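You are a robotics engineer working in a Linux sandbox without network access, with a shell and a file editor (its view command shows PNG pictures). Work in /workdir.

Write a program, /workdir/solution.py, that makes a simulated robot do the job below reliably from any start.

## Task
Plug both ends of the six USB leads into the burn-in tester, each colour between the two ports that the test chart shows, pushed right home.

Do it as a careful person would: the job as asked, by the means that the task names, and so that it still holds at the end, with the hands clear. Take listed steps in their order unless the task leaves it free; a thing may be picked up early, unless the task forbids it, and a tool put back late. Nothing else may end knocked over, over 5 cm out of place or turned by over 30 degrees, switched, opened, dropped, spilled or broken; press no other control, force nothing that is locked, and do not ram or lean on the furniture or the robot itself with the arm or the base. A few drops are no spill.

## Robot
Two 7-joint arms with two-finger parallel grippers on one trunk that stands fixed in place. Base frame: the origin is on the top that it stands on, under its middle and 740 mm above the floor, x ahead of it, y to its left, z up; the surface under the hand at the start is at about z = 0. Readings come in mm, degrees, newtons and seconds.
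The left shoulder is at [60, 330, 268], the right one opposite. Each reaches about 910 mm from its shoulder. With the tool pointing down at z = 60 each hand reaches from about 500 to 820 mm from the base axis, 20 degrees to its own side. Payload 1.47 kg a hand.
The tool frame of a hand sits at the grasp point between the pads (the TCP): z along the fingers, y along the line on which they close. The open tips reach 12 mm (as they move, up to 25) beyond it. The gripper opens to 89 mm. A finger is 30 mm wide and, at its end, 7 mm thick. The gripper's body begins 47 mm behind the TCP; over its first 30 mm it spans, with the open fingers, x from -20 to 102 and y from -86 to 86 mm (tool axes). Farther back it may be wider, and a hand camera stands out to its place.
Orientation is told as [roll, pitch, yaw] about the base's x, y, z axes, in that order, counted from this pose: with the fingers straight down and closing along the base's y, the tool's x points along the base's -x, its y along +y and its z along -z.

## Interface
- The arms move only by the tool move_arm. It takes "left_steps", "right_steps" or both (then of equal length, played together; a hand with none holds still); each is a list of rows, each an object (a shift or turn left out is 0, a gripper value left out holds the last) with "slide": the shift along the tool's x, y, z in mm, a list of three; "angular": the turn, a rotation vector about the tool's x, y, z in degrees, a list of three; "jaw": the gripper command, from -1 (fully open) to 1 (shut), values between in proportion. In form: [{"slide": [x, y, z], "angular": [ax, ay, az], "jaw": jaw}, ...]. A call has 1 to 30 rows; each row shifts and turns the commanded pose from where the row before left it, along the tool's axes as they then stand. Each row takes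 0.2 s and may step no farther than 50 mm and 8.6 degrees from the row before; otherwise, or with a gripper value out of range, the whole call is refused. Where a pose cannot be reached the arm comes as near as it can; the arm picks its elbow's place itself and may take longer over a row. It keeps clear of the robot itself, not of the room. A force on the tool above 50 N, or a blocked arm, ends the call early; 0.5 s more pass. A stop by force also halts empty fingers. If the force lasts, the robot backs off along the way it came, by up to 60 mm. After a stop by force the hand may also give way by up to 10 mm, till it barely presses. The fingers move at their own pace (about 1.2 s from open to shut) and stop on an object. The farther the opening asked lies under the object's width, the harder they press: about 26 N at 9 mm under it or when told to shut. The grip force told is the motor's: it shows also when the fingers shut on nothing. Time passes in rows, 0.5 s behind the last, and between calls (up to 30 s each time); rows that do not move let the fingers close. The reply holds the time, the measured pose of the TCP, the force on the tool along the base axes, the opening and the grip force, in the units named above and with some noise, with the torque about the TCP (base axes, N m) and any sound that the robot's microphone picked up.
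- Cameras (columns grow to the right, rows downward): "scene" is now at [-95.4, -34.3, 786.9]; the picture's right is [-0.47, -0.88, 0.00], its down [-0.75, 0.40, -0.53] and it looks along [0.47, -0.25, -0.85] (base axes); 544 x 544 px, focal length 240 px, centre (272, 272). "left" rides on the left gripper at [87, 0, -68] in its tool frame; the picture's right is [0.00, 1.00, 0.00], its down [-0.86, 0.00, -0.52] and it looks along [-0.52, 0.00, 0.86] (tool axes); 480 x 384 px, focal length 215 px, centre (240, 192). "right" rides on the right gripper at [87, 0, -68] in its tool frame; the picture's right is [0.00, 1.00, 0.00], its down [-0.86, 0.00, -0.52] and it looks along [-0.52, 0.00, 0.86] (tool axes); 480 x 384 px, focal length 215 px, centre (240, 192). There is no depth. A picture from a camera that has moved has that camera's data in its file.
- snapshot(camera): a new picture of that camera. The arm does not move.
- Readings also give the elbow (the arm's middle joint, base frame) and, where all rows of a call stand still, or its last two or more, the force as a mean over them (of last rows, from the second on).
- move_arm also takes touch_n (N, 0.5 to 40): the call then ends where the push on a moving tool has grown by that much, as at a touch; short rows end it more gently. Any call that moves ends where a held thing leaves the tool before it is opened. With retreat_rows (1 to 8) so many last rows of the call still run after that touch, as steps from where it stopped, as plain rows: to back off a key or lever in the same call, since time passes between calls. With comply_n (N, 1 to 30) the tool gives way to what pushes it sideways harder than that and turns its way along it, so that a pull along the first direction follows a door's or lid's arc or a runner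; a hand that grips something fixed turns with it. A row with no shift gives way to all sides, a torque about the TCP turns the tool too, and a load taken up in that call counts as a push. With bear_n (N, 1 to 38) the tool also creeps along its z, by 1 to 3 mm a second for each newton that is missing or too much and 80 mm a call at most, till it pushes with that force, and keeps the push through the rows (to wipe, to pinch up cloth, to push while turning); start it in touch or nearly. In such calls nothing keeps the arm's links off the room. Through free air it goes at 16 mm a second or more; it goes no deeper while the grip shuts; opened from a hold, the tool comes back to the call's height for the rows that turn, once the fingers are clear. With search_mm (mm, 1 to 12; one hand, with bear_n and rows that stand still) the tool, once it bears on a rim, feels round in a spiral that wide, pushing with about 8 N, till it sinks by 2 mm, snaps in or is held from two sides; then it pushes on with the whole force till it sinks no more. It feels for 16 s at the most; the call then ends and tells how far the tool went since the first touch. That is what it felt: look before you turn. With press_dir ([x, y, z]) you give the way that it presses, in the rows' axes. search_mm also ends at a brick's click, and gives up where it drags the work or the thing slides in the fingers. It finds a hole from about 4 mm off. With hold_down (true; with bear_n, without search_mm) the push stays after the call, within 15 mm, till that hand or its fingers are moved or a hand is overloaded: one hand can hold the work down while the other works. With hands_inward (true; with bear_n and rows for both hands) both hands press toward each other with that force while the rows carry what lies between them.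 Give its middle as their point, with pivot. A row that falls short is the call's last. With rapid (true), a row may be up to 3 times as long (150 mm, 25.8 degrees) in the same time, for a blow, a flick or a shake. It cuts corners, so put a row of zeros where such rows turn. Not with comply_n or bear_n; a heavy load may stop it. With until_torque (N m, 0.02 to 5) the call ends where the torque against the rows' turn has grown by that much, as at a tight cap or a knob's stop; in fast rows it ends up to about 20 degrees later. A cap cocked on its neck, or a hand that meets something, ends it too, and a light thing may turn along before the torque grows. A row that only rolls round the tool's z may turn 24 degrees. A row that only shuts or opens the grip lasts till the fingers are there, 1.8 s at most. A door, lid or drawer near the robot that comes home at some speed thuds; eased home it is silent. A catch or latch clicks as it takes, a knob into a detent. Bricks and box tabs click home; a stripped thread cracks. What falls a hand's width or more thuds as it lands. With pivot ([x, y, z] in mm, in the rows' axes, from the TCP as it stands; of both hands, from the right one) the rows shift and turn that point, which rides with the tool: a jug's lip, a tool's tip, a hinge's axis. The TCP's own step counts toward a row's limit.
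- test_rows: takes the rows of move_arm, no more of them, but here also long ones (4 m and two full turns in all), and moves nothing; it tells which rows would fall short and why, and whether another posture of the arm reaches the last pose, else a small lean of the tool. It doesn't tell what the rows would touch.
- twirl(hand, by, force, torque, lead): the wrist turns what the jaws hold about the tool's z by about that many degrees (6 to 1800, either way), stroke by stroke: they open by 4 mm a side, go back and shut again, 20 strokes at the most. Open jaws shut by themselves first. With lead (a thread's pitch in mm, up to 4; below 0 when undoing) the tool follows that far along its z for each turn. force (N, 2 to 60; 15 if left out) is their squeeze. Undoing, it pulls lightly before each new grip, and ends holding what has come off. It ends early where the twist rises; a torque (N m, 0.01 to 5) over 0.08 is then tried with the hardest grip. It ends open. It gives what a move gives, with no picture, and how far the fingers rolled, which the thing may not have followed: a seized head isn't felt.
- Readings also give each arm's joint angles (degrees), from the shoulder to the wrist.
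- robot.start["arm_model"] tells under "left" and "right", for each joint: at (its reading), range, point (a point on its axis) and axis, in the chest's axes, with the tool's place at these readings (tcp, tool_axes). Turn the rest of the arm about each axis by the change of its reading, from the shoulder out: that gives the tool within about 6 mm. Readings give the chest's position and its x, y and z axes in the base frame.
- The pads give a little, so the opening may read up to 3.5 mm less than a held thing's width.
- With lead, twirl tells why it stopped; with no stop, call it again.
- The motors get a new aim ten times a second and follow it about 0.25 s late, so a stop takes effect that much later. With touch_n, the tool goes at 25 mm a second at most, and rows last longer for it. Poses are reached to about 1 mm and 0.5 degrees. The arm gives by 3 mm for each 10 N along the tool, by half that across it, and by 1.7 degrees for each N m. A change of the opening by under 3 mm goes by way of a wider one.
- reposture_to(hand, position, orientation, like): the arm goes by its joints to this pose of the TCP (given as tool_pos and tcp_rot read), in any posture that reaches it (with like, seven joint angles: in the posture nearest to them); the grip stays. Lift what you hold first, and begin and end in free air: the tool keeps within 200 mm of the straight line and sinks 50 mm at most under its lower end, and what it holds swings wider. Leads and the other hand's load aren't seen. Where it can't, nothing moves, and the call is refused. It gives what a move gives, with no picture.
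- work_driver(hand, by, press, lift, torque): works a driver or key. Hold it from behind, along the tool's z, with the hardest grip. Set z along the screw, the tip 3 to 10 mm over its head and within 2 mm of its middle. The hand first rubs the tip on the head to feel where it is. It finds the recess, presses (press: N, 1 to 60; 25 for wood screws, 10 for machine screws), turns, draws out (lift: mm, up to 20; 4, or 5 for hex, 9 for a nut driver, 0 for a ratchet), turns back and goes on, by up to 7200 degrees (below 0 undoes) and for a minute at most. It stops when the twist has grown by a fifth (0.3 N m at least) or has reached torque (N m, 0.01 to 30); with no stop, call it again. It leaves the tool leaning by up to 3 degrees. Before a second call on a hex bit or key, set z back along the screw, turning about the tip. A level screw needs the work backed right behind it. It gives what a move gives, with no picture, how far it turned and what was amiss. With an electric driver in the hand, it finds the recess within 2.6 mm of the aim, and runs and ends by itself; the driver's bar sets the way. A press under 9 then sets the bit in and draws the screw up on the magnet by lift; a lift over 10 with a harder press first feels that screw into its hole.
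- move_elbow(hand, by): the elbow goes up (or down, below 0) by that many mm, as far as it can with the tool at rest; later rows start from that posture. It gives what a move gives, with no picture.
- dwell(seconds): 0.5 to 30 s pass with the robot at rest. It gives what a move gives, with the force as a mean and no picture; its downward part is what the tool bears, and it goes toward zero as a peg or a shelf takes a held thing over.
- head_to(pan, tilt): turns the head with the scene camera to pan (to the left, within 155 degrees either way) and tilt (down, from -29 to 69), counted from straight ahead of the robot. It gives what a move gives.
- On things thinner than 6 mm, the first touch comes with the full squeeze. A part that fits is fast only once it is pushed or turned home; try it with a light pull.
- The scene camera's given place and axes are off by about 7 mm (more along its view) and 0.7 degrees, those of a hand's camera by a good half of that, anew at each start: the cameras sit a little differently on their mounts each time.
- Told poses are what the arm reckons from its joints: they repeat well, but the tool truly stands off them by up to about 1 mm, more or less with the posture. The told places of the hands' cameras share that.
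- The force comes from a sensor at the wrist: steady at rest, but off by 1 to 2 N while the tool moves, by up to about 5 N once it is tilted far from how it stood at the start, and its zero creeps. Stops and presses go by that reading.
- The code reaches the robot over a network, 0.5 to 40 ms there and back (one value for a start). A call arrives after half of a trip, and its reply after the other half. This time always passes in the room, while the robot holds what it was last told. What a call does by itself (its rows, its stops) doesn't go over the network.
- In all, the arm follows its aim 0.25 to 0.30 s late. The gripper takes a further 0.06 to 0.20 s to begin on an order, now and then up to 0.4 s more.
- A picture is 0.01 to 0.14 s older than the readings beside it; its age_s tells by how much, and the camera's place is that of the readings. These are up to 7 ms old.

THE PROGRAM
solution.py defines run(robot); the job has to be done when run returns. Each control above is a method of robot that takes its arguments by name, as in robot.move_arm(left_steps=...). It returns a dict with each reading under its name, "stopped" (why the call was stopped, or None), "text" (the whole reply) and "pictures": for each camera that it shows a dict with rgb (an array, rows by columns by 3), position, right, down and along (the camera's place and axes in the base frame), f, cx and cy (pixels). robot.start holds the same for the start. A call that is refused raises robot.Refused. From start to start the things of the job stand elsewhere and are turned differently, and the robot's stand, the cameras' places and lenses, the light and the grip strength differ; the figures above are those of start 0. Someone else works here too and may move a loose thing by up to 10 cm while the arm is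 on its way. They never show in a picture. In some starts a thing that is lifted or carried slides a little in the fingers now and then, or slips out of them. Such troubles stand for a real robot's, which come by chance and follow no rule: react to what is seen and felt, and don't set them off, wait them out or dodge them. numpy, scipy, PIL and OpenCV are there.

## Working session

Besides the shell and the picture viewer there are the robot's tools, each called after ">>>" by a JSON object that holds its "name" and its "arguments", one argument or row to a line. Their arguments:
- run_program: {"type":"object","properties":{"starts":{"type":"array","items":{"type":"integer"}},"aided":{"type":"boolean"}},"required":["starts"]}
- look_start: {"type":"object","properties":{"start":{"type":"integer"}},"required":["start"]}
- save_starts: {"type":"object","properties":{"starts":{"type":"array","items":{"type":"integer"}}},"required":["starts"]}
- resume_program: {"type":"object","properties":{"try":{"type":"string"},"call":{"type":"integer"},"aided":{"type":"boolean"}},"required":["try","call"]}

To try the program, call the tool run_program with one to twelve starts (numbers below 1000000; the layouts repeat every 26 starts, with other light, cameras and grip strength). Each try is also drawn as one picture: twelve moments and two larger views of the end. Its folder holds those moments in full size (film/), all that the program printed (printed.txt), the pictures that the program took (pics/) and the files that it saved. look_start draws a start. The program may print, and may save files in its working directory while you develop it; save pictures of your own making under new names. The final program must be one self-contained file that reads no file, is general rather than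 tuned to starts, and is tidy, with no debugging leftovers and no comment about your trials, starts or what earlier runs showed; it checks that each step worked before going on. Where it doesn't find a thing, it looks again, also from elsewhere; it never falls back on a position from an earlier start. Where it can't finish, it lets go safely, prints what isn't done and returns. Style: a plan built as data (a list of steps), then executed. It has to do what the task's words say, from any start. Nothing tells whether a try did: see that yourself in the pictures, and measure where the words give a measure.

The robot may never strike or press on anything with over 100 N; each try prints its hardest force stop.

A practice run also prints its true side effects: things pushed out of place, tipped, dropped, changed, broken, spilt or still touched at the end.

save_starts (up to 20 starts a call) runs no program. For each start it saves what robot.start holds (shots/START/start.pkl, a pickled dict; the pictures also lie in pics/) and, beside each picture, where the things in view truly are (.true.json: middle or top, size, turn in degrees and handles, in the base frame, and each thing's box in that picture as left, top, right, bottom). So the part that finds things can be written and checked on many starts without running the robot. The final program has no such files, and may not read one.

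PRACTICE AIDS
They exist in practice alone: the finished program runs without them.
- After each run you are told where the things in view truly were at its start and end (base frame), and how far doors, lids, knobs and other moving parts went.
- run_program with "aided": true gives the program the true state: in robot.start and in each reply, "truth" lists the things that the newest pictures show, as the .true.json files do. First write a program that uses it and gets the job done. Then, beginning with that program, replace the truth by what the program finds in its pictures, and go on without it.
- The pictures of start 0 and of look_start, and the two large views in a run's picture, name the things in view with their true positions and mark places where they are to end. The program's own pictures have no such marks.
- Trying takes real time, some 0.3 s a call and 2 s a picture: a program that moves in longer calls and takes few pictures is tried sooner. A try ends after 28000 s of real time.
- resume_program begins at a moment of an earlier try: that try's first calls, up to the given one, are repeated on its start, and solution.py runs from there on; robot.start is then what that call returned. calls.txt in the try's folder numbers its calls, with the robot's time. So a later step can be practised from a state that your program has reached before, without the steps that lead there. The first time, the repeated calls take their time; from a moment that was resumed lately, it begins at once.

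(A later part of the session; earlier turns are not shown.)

```bash
cd /workdir && cat src/p3_arm.py
```

```text
# ---------------------------------------------------------------- moving the arm

TOOL_AT_ZERO = np.diag([-1.0, 1.0, -1.0])
OPEN = 22.0            # the fingers' opening on the way to a plug
FREE_HEIGHT = 280.0    # of the TCP, clear of all that is on the bench


def read_pose(reply, side):
    return Pose(reply[side + "_tool_pos"], Rotation.from_euler("xyz", reply[side + "_tcp_rot"], degrees=True).as_matrix() @ TOOL_AT_ZERO)


def pose_arguments(pose):
    return {"position": pose.p.tolist(), "orientation": Rotation.from_matrix(pose.R @ TOOL_AT_ZERO).as_euler("xyz", degrees=True).tolist()}


def rows_along(start, poses):
    return [{"slide": a.into(b.p).tolist(), "angular": np.degrees(rotvec(a.R.T @ b.R)).tolist()}
            for a, b in zip([start] + poses, poses)]


def raised(pose, height):
    return pose.shifted(max(0.0, height - pose.p[2]) * Z)


def jaw_row(opening):
    return {"jaw": float(np.clip(1 - opening / 44.5, -1, 1))}


@dataclass
class Approach:
    """One way for the right arm to go about a piece of work."""
    pose: Pose       # where it begins, in free air
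    legs: list       # the way on from there
    detail: object   # what the work needs to know of this choice
    height: float = FREE_HEIGHT    # at which the hand travels there


class Arm:
    """The right arm with its gripper and camera."""

    def __init__(self, robot, room):
        self.robot, self.room, self.reply = robot, room, robot.start
        self.model = Kinematics(robot.start, "right")
        self.aim = self.pose    # the commanded pose
        self.entry = self.pose  # where the last approach began
        self.balked = []        # where the latest approaches that went wrong began
        self.trail = []         # the poses that it came by in its present posture, the latest first
        self.camera_shift = self.pose.out(CAMERA_PLACE) - robot.start["pictures"]["right"]["position"]
        self.mount = np.zeros(6)    # how the camera sits off its told pose
        self.asked_opening, self.heard = None, ""

    @property
    def pose(self):
        return read_pose(self.reply, "right")

    @property
    def posture(self):
        return np.radians(self.reply["right_joint angles"])

    @property
    def opening(self):
        return self.reply["right_width"]

    @property
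    def force(self):
        return np.array(self.reply.get("right_mean force", self.reply["right_wrist_force"]))

    def note(self, reply):
        self.reply = reply
        self.heard += str(reply.get("heard") or "")
        return reply["stopped"]

    def give_up_move(self, stopped):
        """After a stop that the tool did not feel, a link is against something: eases off to where there is most room."""
        self.aim, self.balked = self.pose, self.balked[-9:] + [self.entry] * 2
        if norm(self.force) < 6 and "blocked" in stopped:
            places = self.aim.p + 25 * unit(list(product((-1, 0, 1), repeat=3)))
            q, miss = self.model.solve(np.tile(self.posture, (len(places), 1)), Pose(places, self.aim.R), 4)
            free = Pose(places[np.argmax(self.model.clearance(q, self.room, self.opening) - 10 * miss)], self.aim.R)
            self.note(self.robot.move_arm(right_steps=rows_along(self.aim, self.aim.steps_to(free, 8, 8)), touch_n=8))
            self.aim = self.pose
        raise Trouble(f"the arm was stopped ({stopped})")

    def move(self, *waypoints, mm=35.0, degrees=8.0, touch=None, settle=0):
        """Goes straight through the waypoints at so many mm and degrees a row. Tells whether a touch ended it."""
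        poses = subdivide(self.aim, waypoints, mm, degrees) + [waypoints[-1]] * settle
        options = {} if touch is None else {"touch_n": touch}
        self.trail = [*waypoints[-2::-1], self.aim, *self.trail][:12]
        for i in range(0, len(poses), 30):
            part = poses[i:i + 30]
            stopped = self.note(self.robot.move_arm(right_steps=rows_along(self.aim, part), **options))
            if stopped and "as much as was asked" in stopped:
                here = self.pose
                self.aim = min([self.aim] + subdivide(self.aim, part, 0.25, 0.25), key=lambda pose: np.hypot(*pose.gap(here)))
                return True
            if stopped:
                self.give_up_move(stopped)
            self.aim = part[-1]
            far, angle = self.aim.gap(self.pose)
            if far > 6 + 0.4 * norm(self.force) or angle > 5:
                self.aim, self.balked = self.pose, self.balked[-9:] + [self.entry]
                raise FellShort("the arm fell short of its way")
        return False

    def shift(self, by, **options):
        return self.move(self.aim.shifted(by), **options)

    def press(self, direction, newtons, rows=6, **options):
        """Bears in a direction with a force; the commanded pose is then unknown until `relax`."""
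        stopped = self.note(self.robot.move_arm(right_steps=[{}] * rows, bear_n=newtons, press_dir=(direction @ self.pose.R).tolist(), **options))
        if stopped and "passed its limit" in stopped:
            self.give_up_move(stopped)
        return stopped

    def relax(self, unloaded):
        """Gives way till the force is about what it was in free air."""
        for _ in range(5):
            push = self.force - unloaded
            if norm(push) < 3.5:
                break
            self.note(self.robot.move_arm(right_steps=[{"slide": (push * (0.12, 0.12, 0.27) @ self.pose.R).tolist()}, {}]))
        self.aim = self.pose

    def grip(self, opening):
        if opening != self.asked_opening:
            self.note(self.robot.move_arm(right_steps=[jaw_row(opening)]))
        self.asked_opening = opening
        return self.opening

    def rest(self, seconds=0.5):
        self.note(self.robot.dwell(seconds=seconds))

    def grade(self, *legs):
        return self.model.follow(self.posture[None], self.aim, legs, self.opening)[1][0]

    def ways_out(self, pose, height):
        """Ways from a pose up into the open, well away from the robot and the wall."""
        base, high = self.model.base, raised(pose, height)
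        out = np.maximum(pose.p, (150, self.room.wall_y + 200, 0)) * (1, 1, 0) - base
        for reach in ((310, 480), (380, 400)):
            end = Pose(base + unit(out) * np.clip(norm(out), *reach) + high.p[2] * Z, pose.R)
            yield from ([high, end], [pose.part_way(high, 0.5), end], [end])

    def rise(self, height):
        """Goes up into the open, as near to a height as its posture allows. From a dead end it first goes back as it came."""
        back = [raised(pose, self.aim.p[2]) for pose in (self.aim, *self.trail)]
        least = min(0, self.grade(([self.aim], self.room)) - 1)
        for (count, pose), part in product(enumerate(back), (1, 0.75, 0.5, 0)):
            ways = [back[1:count + 1] + way for way in self.ways_out(pose, pose.p[2] + part * (height - pose.p[2]))]
            grades = np.minimum([self.grade((way, self.room)) for way in ways], 10)
            if grades.max() >= least:
                self.move(*ways[np.argmax(grades)], mm=48)
                return

    def keep_clear(self, balls):
        """Steps aside from where the other arm is going to be."""
        swept, best = replace(self.room, other_arm=balls, shy=True), (-np.inf, self.aim)
        for shift in sorted(product((0, 60, 120), (0, -60, 60, -120), (0, 60, -60)), key=norm):
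            q, grade = self.model.follow(self.posture[None], self.aim, [([self.aim.shifted(shift)], self.room)], self.opening)
            margin = min(grade[0], self.model.clearance(q, swept, self.opening)[0])
            best = max(best, (margin, self.aim.shifted(shift)), key=lambda pair: pair[0])
            if margin > 3:
                break
        self.move(best[1])

    def turn_joints(self, q):
        """Goes by the joints to a posture not far off. Tells whether the robot took the order."""
        pose = self.model.pose(q)
        try:
            stopped = self.note(self.robot.reposture_to(hand="right", **pose_arguments(pose), like=np.degrees(q).tolist()))
        except self.robot.Refused:
            return False
        self.aim, self.trail = pose, []
        if stopped:
            self.give_up_move(stopped)
        return True

    def take_posture(self, goal):
        """Goes to a posture by the joints, round the things of the room. With a load, the robot takes only short strides."""
        route, stuck = [], False
        for _ in range(50):
            route = route or self.model.route(self.posture, goal, replace(self.room, shy=True), self.opening, stuck)
            if route is None:
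                break
            far = np.abs(route[0] - self.posture)
            for count in sorted({1 + int(far[:6].max() / 0.8), *(1 + int(far.max() / stride) for stride in (0.8, 0.5, 0.3, 0.15))}):
                q = self.posture + (route[0] - self.posture) / count
                stuck = not self.turn_joints(q)
                if not stuck:
                    break
            if not stuck and count == len(route) == 1:
                return
            route = [] if stuck or np.abs(q - self.posture).max() > 0.3 else route[count == 1:]
        raise NoWay("no free way for the arm")

    def plan_entry(self, pose, legs, height):
        """The grade, the posture in the open and the way from there that suit a pose and the legs after it best."""
        model, shy, best = self.model, replace(self.room, shy=True), (-np.inf, -1.0, None, None)
        if not all(room.takes_hand(p, self.opening) for poses, room in [([pose], shy), *legs] for p in poses):
            return best[1:]
        q = model.postures(pose, self.posture, 400)
        grade = model.follow(q, pose, [([pose], shy), *legs], self.opening)[1]
        q, grade = q[grade >= 0], grade[grade >= 0]
        for way in self.ways_out(pose, height) if len(q) else ():
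            outside, onward = model.follow(q, pose, [(way, shy)], self.opening)
            whole = np.minimum.reduce([grade, onward, model.clearance(outside, shy, self.opening)])
            merit = np.minimum(whole, 16) - 100 * (whole < 0) - 0.8 * norm(outside - self.posture) - model.swivel(q) / 40
            i = np.argmax(merit)
            if merit[i] > best[0]:
                best = merit[i], whole[i], outside[i], way[::-1] + [pose]
            if best[1] >= min(10, grade.max() - 1):
                break
        return best[1:]

    def go(self, pose, *legs, height=FREE_HEIGHT, least=0):
        """Goes to a pose in free air, in a posture from which it can go on along the legs with at least some grade."""
        shy, plan = replace(self.room, shy=True), None
        ways = [[pose], [raised(self.aim, height), raised(pose, height), pose]]
        if not shy.takes_hand(pose, self.opening):
            raise NoWay("no room for the hand")
        for attempt in range(4):
            grades = [self.grade((way, shy), *legs) for way in ways]
            way = ways[np.argmax(np.minimum(grades, 10))]
            if max(grades) < 10:
                plan = plan or self.plan_entry(pose, legs, height)
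            if max(grades) >= (10 if plan is None else max(least, plan[0] - 4) if attempt == 0 else 0):
                return self.move(*way, mm=48, settle=2)
            if plan[0] < least:
                break
            self.rise(height)
            self.take_posture(plan[1])
            ways = [[pose], plan[2]]
        raise NoWay("the arm cannot get there")

    def untried(self, approaches):
        return (way for way in approaches if sum(np.hypot(*way.pose.gap(pose)) < 15 for pose in self.balked) < 2)

    def enter(self, approaches):
        """Goes to the beginning of the first approach that it has room for, and gives that one's detail."""
        for way in self.untried(approaches):
            self.entry = way.pose
            with suppress(NoWay, FellShort):
                self.go(way.pose, *way.legs, height=way.height, least=2)
                return way.detail
        self.entry = self.aim
        raise NoWay("the arm has no room for it")

    def back_out(self):
        """Opens the fingers and draws them off whatever they are at."""
        self.grip(max(self.opening, OPEN + 3))
        self.aim = self.pose
        far, angle = self.aim.gap(self.entry)
        poses = [self.entry] * (far < 90 and angle < 25) + [(self.aim @ Pose(-30 * Z)).shifted(up * Z) for up in (30, 0)] + [self.aim]
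        self.move(max(poses, key=lambda pose: min(self.grade(([pose], self.room)), -6)), mm=15)

    def could_enter(self, approaches, room, opening=OPEN, least=6):
        trial = copy(self)
        trial.room, trial.reply = room, dict(self.reply, right_width=opening)
        return any(trial.plan_entry(way.pose, way.legs, way.height)[0] >= least for way in self.untried(approaches))

    def look(self):
        view = View(self.robot.snapshot(camera="right")["pictures"]["right"], self.camera_shift, self.mount)
        half = self.opening / 2
        for s in (-1, 1):
            for near, far, low, high, x in ((-1.5, 9, 5, 28, 17), (-1.5, 16, -25, 12, 17), (-1.5, 22, -45, -17, 21), (10, 75, -55, -26, 18)):
                corners = [(a, s * (half + b), c) for a in (-x, x) for b in (near, far) for c in (low, high)]
                cv2.fillConvexPoly(view.free, cv2.convexHull(view.project(self.pose.out(corners)).astype(np.int32)), 0)
        view.free[335:] = 0
        return view


class LeftHand:
    """The left hand, which holds a lead by the front of its slim plug. Its poses are told as those of that plug."""

    GRIP = Pose((FINGER_HALF_WIDTH - 4.5, 9 - FINGER_REACH, 0), np.column_stack([X, -Z, Y]))    # in the plug's frame
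    HEIGHT = 440.0
    PARKED = 15.0    # the arm's heading when it is out of the way

    def __init__(self, arm):
        self.arm, self.robot, self.model = arm, arm.robot, Kinematics(arm.robot.start, "left")
        self.aim = self.pose

    @property
    def pose(self):
        return read_pose(self.arm.reply, "left") @ self.GRIP.inverse()

    @property
    def opening(self):
        return self.arm.reply["left_width"]

    @property
    def force(self):
        return np.array(self.arm.reply["left_wrist_force"])

    @property
    def holds(self):
        return abs(self.opening - SLIM.body[2]) < 2

    def station(self, place, height=HEIGHT, dip=0.0, reach=(560, 850)):
        """The pose over a place, or as near as suits the arm, with the arm pointing straight at it."""
        out = (place - self.model.base) * (1, 1, 0)
        return Pose(self.model.base + unit(out) * np.clip(norm(out), *reach) + height * Z, turn(Z, heading(out) - 90) @ turn(Y, dip))

    def drawn_in(self, bearing):
        return self.station(self.model.base + toward(bearing), 510, reach=(440, 440))

    def bearing(self, pose):
        return heading(pose.p - self.model.base)

    def posture(self, pose):
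        tool = pose @ self.GRIP
        return self.model.solve_from(np.radians([[0, 10, 0, 125, 0, -50 - 100 * tool.R[2, 2], 0]]), tool)[0][0]

    def shape(self, first, *onward):
        """Balls that cover the arm on its way through some poses."""
        postures = [self.posture(first)[None]]
        for pose in subdivide(first, onward, 60, 20):
            postures.append(self.model.solve(postures[-1], pose @ self.GRIP, 4)[0])
        centres, radii = self.model.balls(np.concatenate(postures), 12.0)
        radii[:len(ARM_BALLS)] += 10
        kept = np.unique(np.round(centres / radii[:, None] * 2).reshape(-1, 3), axis=0, return_index=True)[1]
        return centres.reshape(-1, 3)[kept], np.tile(radii, len(postures))[kept]

    def _note(self, reply, aim):
        stopped, self.aim = self.arm.note(reply), aim
        if stopped or aim.gap(self.pose)[0] > 10 + norm(self.force):
            self.aim = self.pose
            raise Trouble(f"the left arm was stopped ({stopped})") if stopped else FellShort("the left arm fell short of its way")

    def rows(self, poses):
        return rows_along(self.aim @ self.GRIP, [pose @ self.GRIP for pose in poses])

    def move(self, *waypoints, mm=35.0):
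        poses = subdivide(self.aim, waypoints, mm, 7) + [waypoints[-1]]
        for i in range(0, len(poses), 30):
            self._note(self.robot.move_arm(left_steps=self.rows(poses[i:i + 30])), poses[i:i + 30][-1])

    def move_with_right(self, pose, waypoints, mm=18.0):
        """Goes to a pose while the right hand goes through its waypoints."""
        arm = self.arm
        right = subdivide(arm.aim, waypoints, mm, 7)
        left = [self.aim.part_way(pose, (k + 1) / len(right)) for k in range(len(right))]
        for i in range(0, len(right), 30):
            reply = self.robot.move_arm(left_steps=self.rows(left[i:i + 30]), right_steps=rows_along(arm.aim, right[i:i + 30]))
            arm.aim = read_pose(reply, "right") if reply["stopped"] else right[i:i + 30][-1]
            self._note(reply, left[i:i + 30][-1])

    def grip(self, opening):
        self._note(self.robot.move_arm(left_steps=[jaw_row(opening)]), self.aim)
        return self.opening

    def swing(self, pose):
        """Goes to a pose by the joints, which also sets the elbow upright."""
        self._note(self.robot.reposture_to(hand="left", **pose_arguments(pose @ self.GRIP), like=np.degrees(self.posture(pose)).tolist()), pose)

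    def arc(self, *postures):
        """The poses that the hand passes when the joints turn evenly from each posture to the next."""
        line = np.concatenate([np.linspace(a, b, 5)[1:] for a, b in zip(postures, postures[1:])])
        return [self.model.pose(q) @ self.GRIP.inverse() for q in line]

    def get_ready(self):
        self.grip(24)
        self.move(Pose((420, 120, 440), self.aim.R), mm=44)
        self.move(*self.arc(np.radians(self.arm.reply["left_joint angles"]), self.posture(self.drawn_in(self.PARKED))), mm=44)
        self.swing(self.drawn_in(self.PARKED))

    def way_in(self, pose):
        """The poses by which it comes to a station, and leaves it."""
        return [self.drawn_in(self.bearing(pose) + 25), self.drawn_in(self.bearing(pose)), pose @ Pose((9, -40, 0)), pose]

    def way_down(self, pose):
        """The poses by which it comes down to the bench, and leaves it."""
        drawn_in = self.drawn_in(self.bearing(pose))
        upright = Pose(drawn_in.p - 130 * Z, pose.R)
        first, last = self.posture(drawn_in), self.posture(upright)
        return [drawn_in, *self.arc(first, np.r_[last[:6], first[6]], last), raised(pose, 255), raised(pose, 85), pose]

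    def come(self, pose):
        _, drawn_in, before, _ = self.way_in(pose)
        self.arm.room.other_arm = self.shape(pose)
        self.swing(drawn_in)
        self.move(before, mm=44)
        self.move(pose @ Pose(8 * X), pose @ Pose(8 * X), pose, mm=15)

    def come_down(self, pose):
        drawn_in, *way, _ = self.way_down(pose)
        self.grip(0)
        self.swing(drawn_in)
        self.move(*way, mm=40)
        self.move(pose, mm=10)

    def draw_in(self, opening=24):
        if self.aim.R[2, 1] < -0.3:
            self.move(*self.way_down(self.aim)[::-1], mm=40)
        self.grip(opening)
        if self.aim.gap(self.drawn_in(self.bearing(self.aim)))[0] > 20:
            _, drawn_in, before, _ = self.way_in(self.aim)
            self.move(self.aim @ Pose(6 * X), before, before, drawn_in, mm=44)

    def park(self):
        """Lets go and gets out of the way. Where the two arms have come too near to move on, both give room."""
        try:
            self.draw_in()
        except FellShort:
            with suppress(FellShort):
                self.move(self.aim.shifted(45 * Y))
            self.arm.keep_clear(self.shape(self.aim))
            self.draw_in()
        if self.aim.gap(self.drawn_in(self.PARKED))[0] > 20:
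            self.swing(self.drawn_in(self.PARKED))
        self.arm.room.other_arm = None
```

```bash
cd /workdir && cat src/p2_kin.py; cat tt.sh st.sh
```

```text
# ---------------------------------------------------------------- the arm's shape and the room

# Balls that cover the arm: link, the joint they are measured from, offset with all joints at zero, radius.
ARM_BALLS = (
    (1, 1, (0, -10, 0), 52), (1, 1, (0, 35, 0), 52), (2, 1, (0, 85, 0), 52), (2, 1, (0, 85, 70), 48),
    (2, 1, (0, 55, 140), 52), (2, 1, (0, 0, 180), 52), (3, 1, (15, 0, 240), 50), (3, 3, (0, 15, 0), 50),
    (3, 3, (0, -35, 0), 50), (4, 3, (0, -88, 0), 48), (4, 3, (-35, -88, 60), 45), (4, 3, (-70, -70, 120), 52),
    (4, 3, (-77, -10, 140), 52), (5, 3, (-77, 0, 200), 46), (5, 5, (0, -35, -75), 50), (5, 5, (0, -55, 0), 42),
    (6, 5, (0, 5, 0), 45), (6, 5, (-76, 0, -20), 44), (6, 5, (-76, 0, 40), 42), (6, 5, (-76, 0, 90), 42))
SHOULDER_BALLS, WRIST_BALLS = slice(0, 7), slice(14, None)
FINGER_BALLS, FINGER_BALL_RADIUS = 12, 8


def hand_balls(opening):
    """Rows of centre (tool frame), radius and wanted margin of balls that cover the hand; the fingers come last."""
    half = opening / 2
    balls = [(0, 0, -112, 40, 4), (60, 0, -100, 12, 4)]
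    for s in (-1, 1):
        balls += [(0, s * 20, -68, 23, 4), (0, s * (38 + 0.7 * half), -57, 19, 4), (0, s * (36 + 0.7 * half), -82, 20, 4),
                  (87, s * 8, -62, 17, 5), (87, s * 8, -76, 17, 5), (6, s * (half + 13), -32, 13, 2), (-6, s * (half + 13), -32, 13, 2)]
    for s in (-1, 1):
        for t in (-1, 1):
            balls += [(t * 12, s * (half + 3.5), 22.5, 4, 1), (t * 9, s * (half + 7), 4, 8, 1), (t * 9, s * (half + 7), -13, 8, 1)]
    return np.array(balls, float)


# Space left to the workplace on the left, from the mat's middle: near and far x, least y, height.
NEIGHBOURS = ((-48, 162, 311, 30), (-36, 160, 318, 58), (40, 160, 318, 88), (-140, 400, 328, 30), (-140, 400, 400, 85))


@dataclass
class Room:
    """What the arm has to keep clear of, as far as it has been seen."""
    mat: np.ndarray          # middle of the work mat
    floor: float = 0.0       # nothing goes lower
    chart: Pose = None       # x along its foot, y up its face
    tester: Pose = None      # middle of its top, x along the rows, y toward the numbers
    plugged: list = field(default_factory=list)    # places of the filled ports on the tester
    other_arm: tuple = None  # centres and radii of its balls, while it is near
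    shy: bool = False        # in passing, the hand also keeps clear of the leads

    @property
    def wall_y(self):
        return self.mat[1] - 347

    def distance(self, points):
        """From points to the nearest thing that stands on the bench or beside it."""
        x, y, _ = np.moveaxis(points, -1, 0)
        found = [y - self.wall_y, min(self.mat[1] + 500, 270) - y]
        found += [box_distance(points - self.mat, (near, right, -50), (far, 900, top)) for near, far, right, top in NEIGHBOURS]
        if self.chart is not None:
            local = self.chart.into(points)
            found.append(box_distance(local, (-CHART_SIZE[0] / 2, -99, -130), (CHART_SIZE[0] / 2, CHART_SIZE[1] + 5, 0)))
            found.append(box_distance(local, (-900, -99, -130), (self.chart.p[1] - self.mat[1] - 357, CHART_SIZE[1] + 5, 15)))
            found.append(self.chart.p[0] + 215 - x)
        if self.tester is not None:
            local = self.tester.into(points)
            found.append(box_distance(local, TESTER_SIZE * (-0.5, -0.5, -2), TESTER_SIZE * (0.5, 0.5, 0)))
            found += [box_distance(local, (u - 8, v - 4, -9), (u + 8, v + 4, 27)) for u, v in self.plugged]
            if self.shy and self.plugged:
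                columns = [u for u, _ in self.plugged]
                found.append(box_distance(local, (min(columns) - 25, -50, -9), (max(columns) + 25, 50, 135)))
        return np.minimum.reduce(found)

    def takes_hand(self, pose, opening):
        """Whether the hand by itself has room at a pose."""
        balls = hand_balls(opening)
        return (self.distance(pose.out(balls[:, :3])) >= balls[:, 3] + balls[:, 4]).all()


class Kinematics:
    """An arm's model. Postures are rows of seven angles in radians."""

    def __init__(self, start, side):
        model, chest = start["arm_model"][side], np.array(start["chest position"])
        self.limits = np.radians(model["range"]).T
        self._set(np.array(model["point"]) + chest, unit(model["axis"]), np.array(model["tcp"]) + chest,
                  Rotation.from_matrix(np.array(model["tool_axes"]).T).as_matrix())
        p, R, points, axes, _ = self.forward(-np.radians([model["at"]]))
        self._set(points[0], axes[0], p[0], R[0])
        self.base, self.mirror = self.points[0] * (1, 1, 0), np.array([1, 1 if side == "right" else -1, 1])
        self.random = np.random.default_rng(0)

    def _set(self, points, axes, tcp, tool_axes):
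        self.points, self.axes, self.tcp, self.tool_axes = points, axes, tcp, tool_axes
        self.skews = [np.cross(np.eye(3), a) for a in axes]

    def forward(self, q):
        """The tool's place and axes, the joints' points and axes, and each link's motion."""
        R, t = np.tile(np.eye(3), (len(q), 1, 1)), np.zeros((len(q), 3))
        sin, versin = np.sin(q)[..., None, None], 1 - np.cos(q)[..., None, None]
        points, axes, links = [], [], []
        for i, K in enumerate(self.skews):
            points.append(R @ self.points[i] + t)
            axes.append(R @ self.axes[i])
            R = R @ (np.eye(3) + sin[:, i] * K + versin[:, i] * (K @ K))
            t = points[-1] - R @ self.points[i]
            links.append((R, t))
        return R @ self.tcp + t, R @ self.tool_axes, np.stack(points, 1), np.stack(axes, 1), links

    def pose(self, q):
        p, R = self.forward(q[None])[:2]
        return Pose(p[0], R[0])

    def solve(self, q, pose, rounds):
        """Moves postures to a pose by the least joint motion, as the arm does; also gives how far each stays off."""
        for k in range(rounds + 1):
            p, R, points, axes, _ = self.forward(q)
            error = np.hstack([(pose.p - p) / 300, rotvec(pose.R @ R.transpose(0, 2, 1))])
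            if k == rounds:
                return q, norm(error) * 300
            Jt = np.concatenate([np.cross(axes, p[:, None] - points) / 300, axes], 2)
            step = (Jt @ np.linalg.solve(Jt.transpose(0, 2, 1) @ Jt + 2e-4 * np.eye(6), error[..., None]))[..., 0]
            q = np.clip(q + step / np.maximum(1, norm(step) / 0.7)[:, None], *self.limits)

    def solve_from(self, shapes, pose):
        """Like `solve`, from rough postures whose first and last joints are yet to be turned toward the pose."""
        q = shapes.copy()
        start, goal = (self.forward(q)[0] - self.base).T, (pose.p - self.base).T
        q[:, 0] = (np.arctan2(goal[1], goal[0]) - np.arctan2(start[1], start[0])) * self.mirror[1]
        _, R, _, axes, _ = self.forward(q)
        q[:, 6] = (rotvec(pose.R @ R.transpose(0, 2, 1)) * axes[:, 6]).sum(1)
        return self.solve(q, pose, 14)

    def postures(self, pose, near, count):
        """Different postures that reach a pose, elbow up."""
        seeds = self.random.uniform(np.radians([-100, -60, -100, 60, -170, -70, -170]),
                                    np.radians([100, 60, 100, 170, 170, 120, 170]), (count, 7))
        seeds[0] = near
        seeds[1:8] = near + self.random.normal(0, 0.4, (7, 7))
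        q, miss = self.solve(np.clip(seeds, *self.limits), pose, 22)
        q = q[(miss < 0.5) & (np.abs(q[:, :3]) < np.radians([115, 85, 115])).all(1) & (self.slack(q) > 4)]
        return q[np.unique(np.round(q / 0.12), axis=0, return_index=True)[1]]

    def reaches(self, poses, room, opening, count=16):
        """For each of many poses, a quick estimate of the most room that a posture has there."""
        best = np.full(len(poses), -99.0)
        index = np.repeat([i for i, pose in enumerate(poses) if room.takes_hand(pose, opening)], count).astype(int)
        if len(index):
            targets = Pose([poses[i].p for i in index], [poses[i].R for i in index])
            q = np.radians([(0, 10, bend, 140, roll, 30 if abs(roll) < 90 else -30, 0) for bend in (-45, -10, 10, 45) for roll in (-140, -30, 30, 140)])
            q, miss = self.solve_from(np.tile(q, (len(index) // count, 1)), targets)
            np.maximum.at(best, index, np.where(miss < 0.5, np.minimum(self.clearance(q, room, opening), self.slack(q) - 6), -99))
        return best

    def balls(self, q, opening):
        """The centres, for each posture, and the radii of the balls that cover arm and hand."""
        p, R, _, _, links = self.forward(q)
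        hand = hand_balls(opening)
        arm = [links[link - 1][0] @ (self.points[joint] + self.mirror * offset) + links[link - 1][1] for link, joint, offset, _ in ARM_BALLS]
        centres = np.concatenate([np.stack(arm, 1), hand[:, :3] @ R.transpose(0, 2, 1) + p[:, None]], 1)
        return centres, np.r_[[ball[3] for ball in ARM_BALLS], hand[:, 3]]

    def clearance(self, q, room, opening):
        """How much room each posture has left beyond the wanted margins (below 0: too little)."""
        centres, radii = self.balls(q, opening)
        padded = radii + np.r_[[0] * 4, [14] * (len(ARM_BALLS) - 7), [6] * 3, hand_balls(opening)[:, 4]]
        outer, outer_radii = centres[:, WRIST_BALLS], radii[WRIST_BALLS]
        column = np.dstack([outer[..., :2] - self.base[:2], np.maximum(outer[..., 2] - self.points[0][2], 0)])
        among = norm(outer[:, :, None] - centres[:, None, SHOULDER_BALLS]) - radii[SHOULDER_BALLS]
        above = centres[..., 2] - room.floor - padded
        found = [room.distance(centres) - padded,
                 above - 25 if room.shy else above[:, :-FINGER_BALLS],
                 norm(column) - outer_radii - 64,
                 among.min(2) - outer_radii - 32,
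                 box_distance(centres, (-110, -25, 0), (-25, 25, 900)) - padded - 10,
                 box_distance(centres, (-60, -45, 0), (45, 45, 130)) - padded - 5]
        if room.other_arm is not None:
            between = cdist(centres.reshape(-1, 3), room.other_arm[0]).reshape(*centres.shape[:2], -1) - room.other_arm[1] - padded[:, None]
            between[:, :14] -= np.repeat((14, 20, 4), (4, 6, 4))[:, None]
            between[:, :2] *= 10    # the shoulder cannot give way: it fits or not
            between[:, -FINGER_BALLS:] += 20 * (room.other_arm[1] <= FINGER_BALL_RADIUS)
            found.append(between.min(2) - (8 if room.shy else 0))
        return np.minimum.reduce([d.min(1) for d in found])

    def swivel(self, q):
        """How far the elbow stands out to the side."""
        points = self.forward(q)[2] - self.base
        return np.abs((points[:, 3] * unit(np.cross(points[:, 5], Z))).sum(1))

    def slack(self, q):
        """Degrees to the nearest joint limit."""
        return np.degrees(np.minimum(q - self.limits[0], self.limits[1] - q).min(-1))

    def follow(self, q, start, legs, opening):
        """Plays a way from each of some postures. Gives the last postures and a grade: below 0 it fails.

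        A leg of the way is a list of poses and the room as it will be by then.
        """
        q, grade = q.copy(), np.full(len(q), 30.0)
        for waypoints, room in legs:
            alive = np.flatnonzero(grade >= 0)
            if not len(alive):
                break
            trail, marks = [q[alive]], [grade[alive]]
            for start in subdivide(start, waypoints, 30, 8):
                reached, miss = self.solve(trail[-1], start, 2)
                marks += [30 - 15 * miss, 38 - np.degrees(np.abs(reached - trail[-1]).max(1)), self.slack(reached) - 4]
                trail.append(reached)
            clear = self.clearance(np.concatenate(trail[1:]), room, opening).reshape(-1, len(alive)).min(0)
            q[alive], grade[alive] = trail[-1], np.minimum.reduce([*marks, np.minimum(3 * clear, 8 + clear)])
        return q, grade

    def route(self, start, goal, room, opening, detour=False):
        """Postures that lead from one posture to another through free air, the tool staying high; or None."""
        ends = np.array([start, goal])
        places, axes = self.forward(ends)[:2]
        margins, flattest = self.clearance(ends, room, opening) - 1, max(-0.2, axes[:, 2, 2].max() + 0.1)
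        lowest, highest = places[:, 2].min() - 40, max(545, places[:, 2].max() + 5)

        def free(a, b):
            line = np.linspace(a, b, 2 + int(np.abs(b - a).max() / 0.06))
            p, R = self.forward(line)[:2]
            wanted = np.minimum(25, (margins + 40 * cdist(line, ends, "chebyshev")).min(1))
            return (not (detour and a is start and b is goal) and lowest < p[:, 2].min() and p[:, 2].max() < highest
                    and R[:, 2, 2].max() < flattest and (self.clearance(line, room, opening) >= wanted).all())

        if free(start, goal):
            return [goal]
        trees = [[[start]], [[goal]]]
        for k in range(500):
            grown, other = trees[k % 2], trees[1 - k % 2]
            aim = start + self.random.random() * (goal - start) + self.random.normal(0, 0.25 + k / 400, 7)
            aim = np.clip(aim, self.limits[0] + 0.1, self.limits[1] - 0.1)
            branch = min(grown, key=lambda path: norm(path[-1] - aim))
            aim = branch[-1] + (aim - branch[-1]) * min(1, self.random.uniform(0.3, 2) / norm(aim - branch[-1]))
            if not free(branch[-1], aim):
                continue
            grown.append(branch + [aim])
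            facing = min(other, key=lambda path: norm(path[-1] - aim))
            if free(aim, facing[-1]):
                path = grown[-1] + facing[::-1]
                path, short = path[::-1] if k % 2 else path, []
                while len(path) > 1:
                    path = path[next(i for i in range(len(path) - 1, 0, -1) if i == 1 or free(path[0], path[i])):]
                    short.append(path[0])
                return short
        return None


#!/bin/bash
# tt.sh RUN from to
awk -v a=$2 -v b=$3 '$1>=a && $1<=b' runs/$1/trace.txt | sed -E -e "s/^([0-9]+) [0-9.]+ .* (move_arm|reposture_to|dwell) /\1 \2 /; s/'position.*'like'/like/; s/'//g; s/([0-9])\.[0-9]+/\1/g; s/, /,/g; s/move_arm //; s/right_steps: /R/; s/left_steps: /L/; s/reposture_to/RP/; s/\{stops so far.*//" | cut -c1-${4:-170}
#!/bin/bash
# st.sh RUN 'step text' [width] [max]
grep "$2" runs/$1/trace.txt | sed -E -e "s/^([0-9]+) ([0-9]+)\.[0-9] .* (move_arm|reposture_to|dwell) /\1 \2s \3 /; s/'position.*'like'/like/; s/'//g; s/([0-9])\.[0-9]+/\1/g; s/, /,/g; s/move_arm //; s/right_steps: /R/; s/left_steps: /L/; s/reposture_to/RP/; s/,?stops so far.*//; s/stopped in row//; s/\(right hand\)//; s/; the commanded pose[^{]*//; s/the force on the tool changed by as much as was asked/TOUCH/; s/the right tool went since the first touch//" | cut -c1-${3:-170} | head -${4:-40}
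```

```bash
cd /workdir && cat runs/046_start249/printed.txt | cut -c1-140 | uniq | head -40; ./tt.sh 046_start249 935 965 190; echo; ./tt.sh 046_start249 1025 1050 190
```

```text
black lead: bring the slim plug within reach: the arm fell short of its way 92
black lead: bring the slim plug within reach: the arm fell short of its way 138
  STOP 302 move_arm stopped in row 7 (right hand): the held thing left the tool; the commanded pose is now the measured one [23.5, -540.8, 8
yellow lead: pick it up: the arm was stopped (stopped in row 7 (right hand): the held thing left the tool; the commanded pose is n 194
  REPOSTURE off [ 118.  -73.  -19.  113.  -60.  121. -130.] [  62.  -54.  -19.  118.  -28.   86. -159.]
red lead: push the wide plug home: the wide plug does not go in 697
  REPOSTURE off [ 43. -67. -31. 110. -32.  98.  -7.] [  9. -50. -28. 112.  -7.  87. -32.]
  STOP 1623 move_arm stopped in row 2 (right hand): the held thing left the tool; the commanded pose is now the measured one [274.9, -464.6,
white lead: take the slim plug back: the arm was stopped (stopped in row 2 (right hand): the held thing left the tool; the command 948
white lead: take the hanging wide plug: the left arm fell short of its way 1039
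white lead: take the hanging wide plug: the left arm fell short of its way 1043
white lead: take the hanging wide plug: the left arm fell short of its way 1046
black lead: get the tester out of the way: the left arm fell short of its way 1106
  REPOSTURE off [ 30.  -0. -43. 100. -26. 124. -34.] [ -5.  -0.  -9. 100. -26. 124. -34.]
  REPOSTURE off [ 30.  -0. -43. 100. -26. 124. -34.] [ -5.   0.  -9. 100. -26. 124. -34.]
  REPOSTURE off [ 30.  -0. -43. 100. -26. 124. -34.] [ -5.  -0.  -9. 100. -26. 124. -34.]
black lead: take the slim plug back: the arm has no room for it 1313
white lead: take the hanging wide plug: the left arm fell short of its way 1448
white lead: take the hanging wide plug: the left arm fell short of its way 1452
white lead: take the hanging wide plug: the left arm fell short of its way 1455
white lead: take the hanging wide plug: the left arm fell short of its way 1525
white lead: take the hanging wide plug: the left arm fell short of its way 1529
white lead: let go of it: the left arm fell short of its way 1533
white lead: let go of it: the left arm fell short of its way 1537
white lead: let go of it: the left arm fell short of its way 1541
white lead: let go of it: the left arm fell short of its way 1545
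white lead: let go of it: the left arm fell short of its way 1549
white lead: let go of it: the left arm fell short of its way 1553
white lead: let go of it: the left arm fell short of its way 1557
white lead: let go of it: the left arm fell short of its way 1561
white lead: let go of it: the left arm fell short of its way 1565
white lead: let go of it: the left arm fell short of its way 1569
white lead: let go of it: the left arm fell short of its way 1573
white lead: let go of it: the left arm fell short of its way 1577
white lead: let go of it: the left arm fell short of its way 1581
white lead: let go of it: the left arm fell short of its way 1585
white lead: let go of it: the left arm fell short of its way 1589
Not done: the white lead is not plugged in at both ends.
Not done: the tester is not back in its place.
935 {R2} -> [289,-460,82] [0,-30,-175] q [-8,-2,-12,146,-14,65,-15] F [1,-0,3] w 16   
936 {R1} -> [288,-460,81] [0,-30,-175] q [-8,-2,-12,146,-14,65,-14] F [0,-0,0] w 24   
937 {R12} -> [360,-453,263] [0,-30,-175] q [-6,-5,-8,117,-11,98,-17] F [-0,-0,0] w 24   
938 {L2} -> [360,-453,263] [0,-30,-175] q [-6,-5,-8,117,-11,98,-17] F [-0,-0,-0] w 24 L [254,-452,235] [0,1,-2] 6 [79,60,-4,80,2,-50,-142]   
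939 {R1} -> [360,-453,263] [0,-30,-175] q [-6,-5,-8,117,-11,98,-17] F [-0,-0,-0] w 22   
940 {R3} -> [412,-474,369] [0,-30,-175] q [-6,6,-9,87,-11,116,-22] F [-0,-0,-0] w 22   
941 RP {like: [28,-28,-39,111,-25,109,-24]} -> [310,-514,370] [0,-20,-165] q [26,-27,-38,111,-25,109,-25] F [-0,-0,-0] w 22   
942 {R6} -> [251,-471,339] [0,-20,-165] q [22,-42,-29,127,-25,110,-17] F [-0,-0,-0] w 22   
943 {R9} -> [275,-465,282] [0,-20,-165] q [24,-39,-33,134,-25,100,-14] F [-0,-0,-0] w 22   
944 {R1} -> [275,-464,281] [0,-20,-165] q [24,-39,-33,134,-25,100,-14] F [-0,0,-0] w 12   
945 {L1} -> [275,-465,281] [0,-20,-165] q [24,-39,-33,134,-25,100,-14] F [-0,0,-0] w 12 L [254,-453,235] [0,1,-2] 23 [79,60,-4,80,2,-50,-142]   
946 {L14} -> [275,-465,281] [0,-20,-165] q [24,-39,-33,134,-25,100,-14] F [-0,-0,-0] w 12 L [227,-374,263] [0,1,-2] 23 [79,43,-3,107,2,-60,-138]   
947 {L3} -> [275,-464,281] [0,-20,-165] q [24,-39,-33,134,-25,100,-14] F [-0,-0,-0] w 12 L [228,-328,262] [0,1,-2] 23 [78,38,-3,118,1,-66,-137]   
948 {R2} -> [274,-464,342] [0,-20,-165] q [24,-37,-30,124,-23,109,-16] F [-0,-0,-0] w 0 thud stopped in row 2 (right hand): the held thing left the tool; the commanded pose is now the measur
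949 {R1} -> [274,-464,342] [0,-20,-165] q [24,-37,-30,124,-23,109,-16] F [-0,-0,-0] w 24   
950 {R2} -> [251,-470,338] [0,-20,-165] q [22,-42,-29,127,-25,110,-17] F [0,-0,-0] w 24   
951 {L1} -> [251,-470,338] [0,-19,-165] q [22,-42,-29,127,-25,110,-17] F [0,-0,-0] w 24 L [227,-329,262] [0,1,-2] 23 [78,38,-3,118,1,-66,-137]   
952 {L12} -> [251,-470,338] [0,-19,-165] q [22,-42,-29,127,-25,110,-17] F [-0,-0,-0] w 24 L [158,-81,509] [0,1,-2] 23 [79,-44,2,160,12,-26,-99]   
953 RP {like: [-14,-43,3,159,6,-26,-93]} -> [251,-470,338] [0,-19,-165] q [22,-42,-29,127,-25,110,-17] F [-0,-0,0] w 24 L [471,429,509] [-0,3,-1] 23 [-16,-44,3,160,3,-26,-90]   
954 {R6} -> [233,-408,272] [0,0,-179] q [13,-68,-21,152,-20,93,3] F [-0,0,-0] w 24   
956 {R9} -> [235,-415,272] [-0,0,-130] q [29,-74,-29,151,-28,100,-36] F [-0,-0,-0] w 24   
958 {R15} -> [235,-401,272] [-0,0,130] q [-3,-63,-12,153,-10,89,41] F [-0,-0,-0] w 24   
960 {R10} -> [362,-454,263] [-0,-30,-174] q [16,-6,-29,116,-11,98,-17] F [-0,-0,-0] w 24   
961 {R21,touch_n: 6} -> [289,-462,82] [-0,-30,-174] q [11,-2,-32,146,-14,65,-16] F [0,-0,-0] w 24   
962 {R1} -> [289,-461,82] [-0,-30,-174] q [11,-2,-32,146,-14,65,-16] F [0,-0,-0] w 16   
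963 {R11} -> [289,-461,103] [-0,-29,-174] q [11,-6,-31,145,-16,69,-15] F [-0,-0,-0] w 16 pop  
964 {R23,touch_n: 7} -> [289,-460,334] [-0,-29,-174] q [14,-21,-26,118,-17,111,-16] F [-0,-0,-1] w 16   
965 {R5} -> [329,-483,479] [-0,-30,-174] q [12,-3,-29,77,-16,132,-30] F [-0,-0,-0] w 16   

1025 RP {like: [-35,12,67,104,115,24,37]} -> [638,12,443] [-73,-78,128] q [-37,14,69,104,115,24,37] F [0,0,-1] w 7   
1026 RP {like: [-17,17,46,103,91,59,4]} -> [547,91,421] [-89,-33,179] q [-16,17,45,104,92,60,4] F [-0,0,-1] w 7   
1027 RP {like: [2,20,23,102,67,95,-27]} -> [393,72,337] [-82,-5,-139] q [2,21,24,102,68,96,-28] F [0,-0,-0] w 7   
1028 RP {like: [-12,18,12,96,67,118,-42]} -> [457,-107,409] [-86,12,-144] q [-13,18,13,96,67,119,-42] F [-0,-0,-0] w 7   
1029 RP {like: [-27,15,1,90,67,141,-57]} -> [429,-289,480] [-89,30,-150] q [-30,15,5,91,67,141,-57] F [-0,-0,-0] w 7   
1030 {R3} -> [428,-289,452] [-89,30,-150] q [-30,16,5,93,63,139,-61] F [-0,-0,-1] w 7   
1031 {R3} -> [408,-254,451] [-89,30,-150] q [-28,10,6,102,64,136,-62] F [-0,-0,-0] w 7   
1032 RP {like: [61,-43,3,159,6,-26,-93]} -> [408,-254,451] [-89,30,-150] q [-28,10,6,102,64,136,-62] F [-0,-0,-0] w 7 L [256,-45,509] [0,1,-2] 23 [60,-44,3,160,3,-26,-90]   
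1033 {L6} -> [408,-254,451] [-89,30,-150] q [-28,10,6,102,64,136,-62] F [-0,-0,-0] w 6 L [337,-203,430] [0,2,-2] 23 [47,4,18,135,6,-48,-125]   
1034 {L6} -> [408,-254,451] [-89,30,-150] q [-28,10,6,102,64,136,-62] F [-0,-0,-0] w 6 L [364,-234,434] [0,1,-2] 23 [47,10,18,126,5,-46,-126]   
1035 {L1} -> [408,-254,451] [-89,30,-150] q [-28,10,6,102,64,136,-62] F [-0,-0,-0] w 6 L [364,-234,434] [0,2,-2] 6 [47,10,18,126,5,-46,-126]   
1036 {R1} -> [408,-254,451] [-89,30,-150] q [-28,10,6,102,64,136,-62] F [-0,-0,-0] w 27   
1037 {R5} -> [497,-250,452] [-89,29,-149] q [-22,26,5,80,70,134,-54] F [-0,0,-0] w 27   
1038 {R3} -> [496,-191,512] [-89,29,-149] q [-19,22,8,79,77,129,-44] F [-0,-0,-0] w 27   
1039 {L9} -> [496,-191,512] [-89,30,-150] q [-19,22,8,79,77,129,-44] F [-0,-0,-0] w 27 L [268,-414,427] [0,2,-2] 6 [66,34,14,92,8,-36,-155]   
1040 {R1} -> [496,-191,513] [-89,30,-150] q [-19,22,8,79,77,129,-44] F [-0,0,-0] w 27   
1041 {R1} -> [496,-191,513] [-89,30,-150] q [-19,22,8,79,77,129,-44] F [-0,0,-0] w 27   
1042 {R2} -> [496,-131,513] [-89,30,-149] q [-14,20,11,82,78,122,-44] F [-0,-0,-0] w 27   
1043 {L3} -> [496,-131,513] [-89,30,-150] q [-14,20,11,82,78,122,-44] F [-0,-0,-0] w 27 L [259,-432,426] [0,1,-2] 6 [84,36,-13,88,-3,-34,-133]   
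1044 {R1} -> [496,-131,513] [-89,30,-150] q [-14,20,11,82,78,122,-44] F [-0,-0,-0] w 27   
1045 {R2} -> [497,-71,513] [-89,30,-149] q [-10,19,14,83,79,115,-43] F [-0,-0,-0] w 27   
1046 {L2} -> [497,-71,513] [-89,30,-150] q [-10,19,14,83,79,115,-43] F [-0,-0,-0] w 27 L [258,-433,426] [0,1,-2] 6 [84,36,-13,88,-2,-34,-133]   
1047 {R1} -> [497,-71,513] [-89,30,-150] q [-10,19,14,83,79,115,-43] F [-0,-0,-0] w 27   
1048 {R1} -> [497,-71,513] [-89,30,-150] q [-10,19,14,83,79,115,-43] F [-0,-0,-0] w 27   
1049 {L8} -> [497,-71,513] [-89,30,-150] q [-10,19,14,83,79,115,-43] F [-0,-0,-0] w 27 L [365,-234,435] [0,1,-2] 6 [75,10,-14,126,-1,-46,-117]   
1050 {R6} -> [496,-251,451] [-89,29,-150] q [-23,26,6,80,70,134,-54] F [-0,-0,-0] w 27   
```

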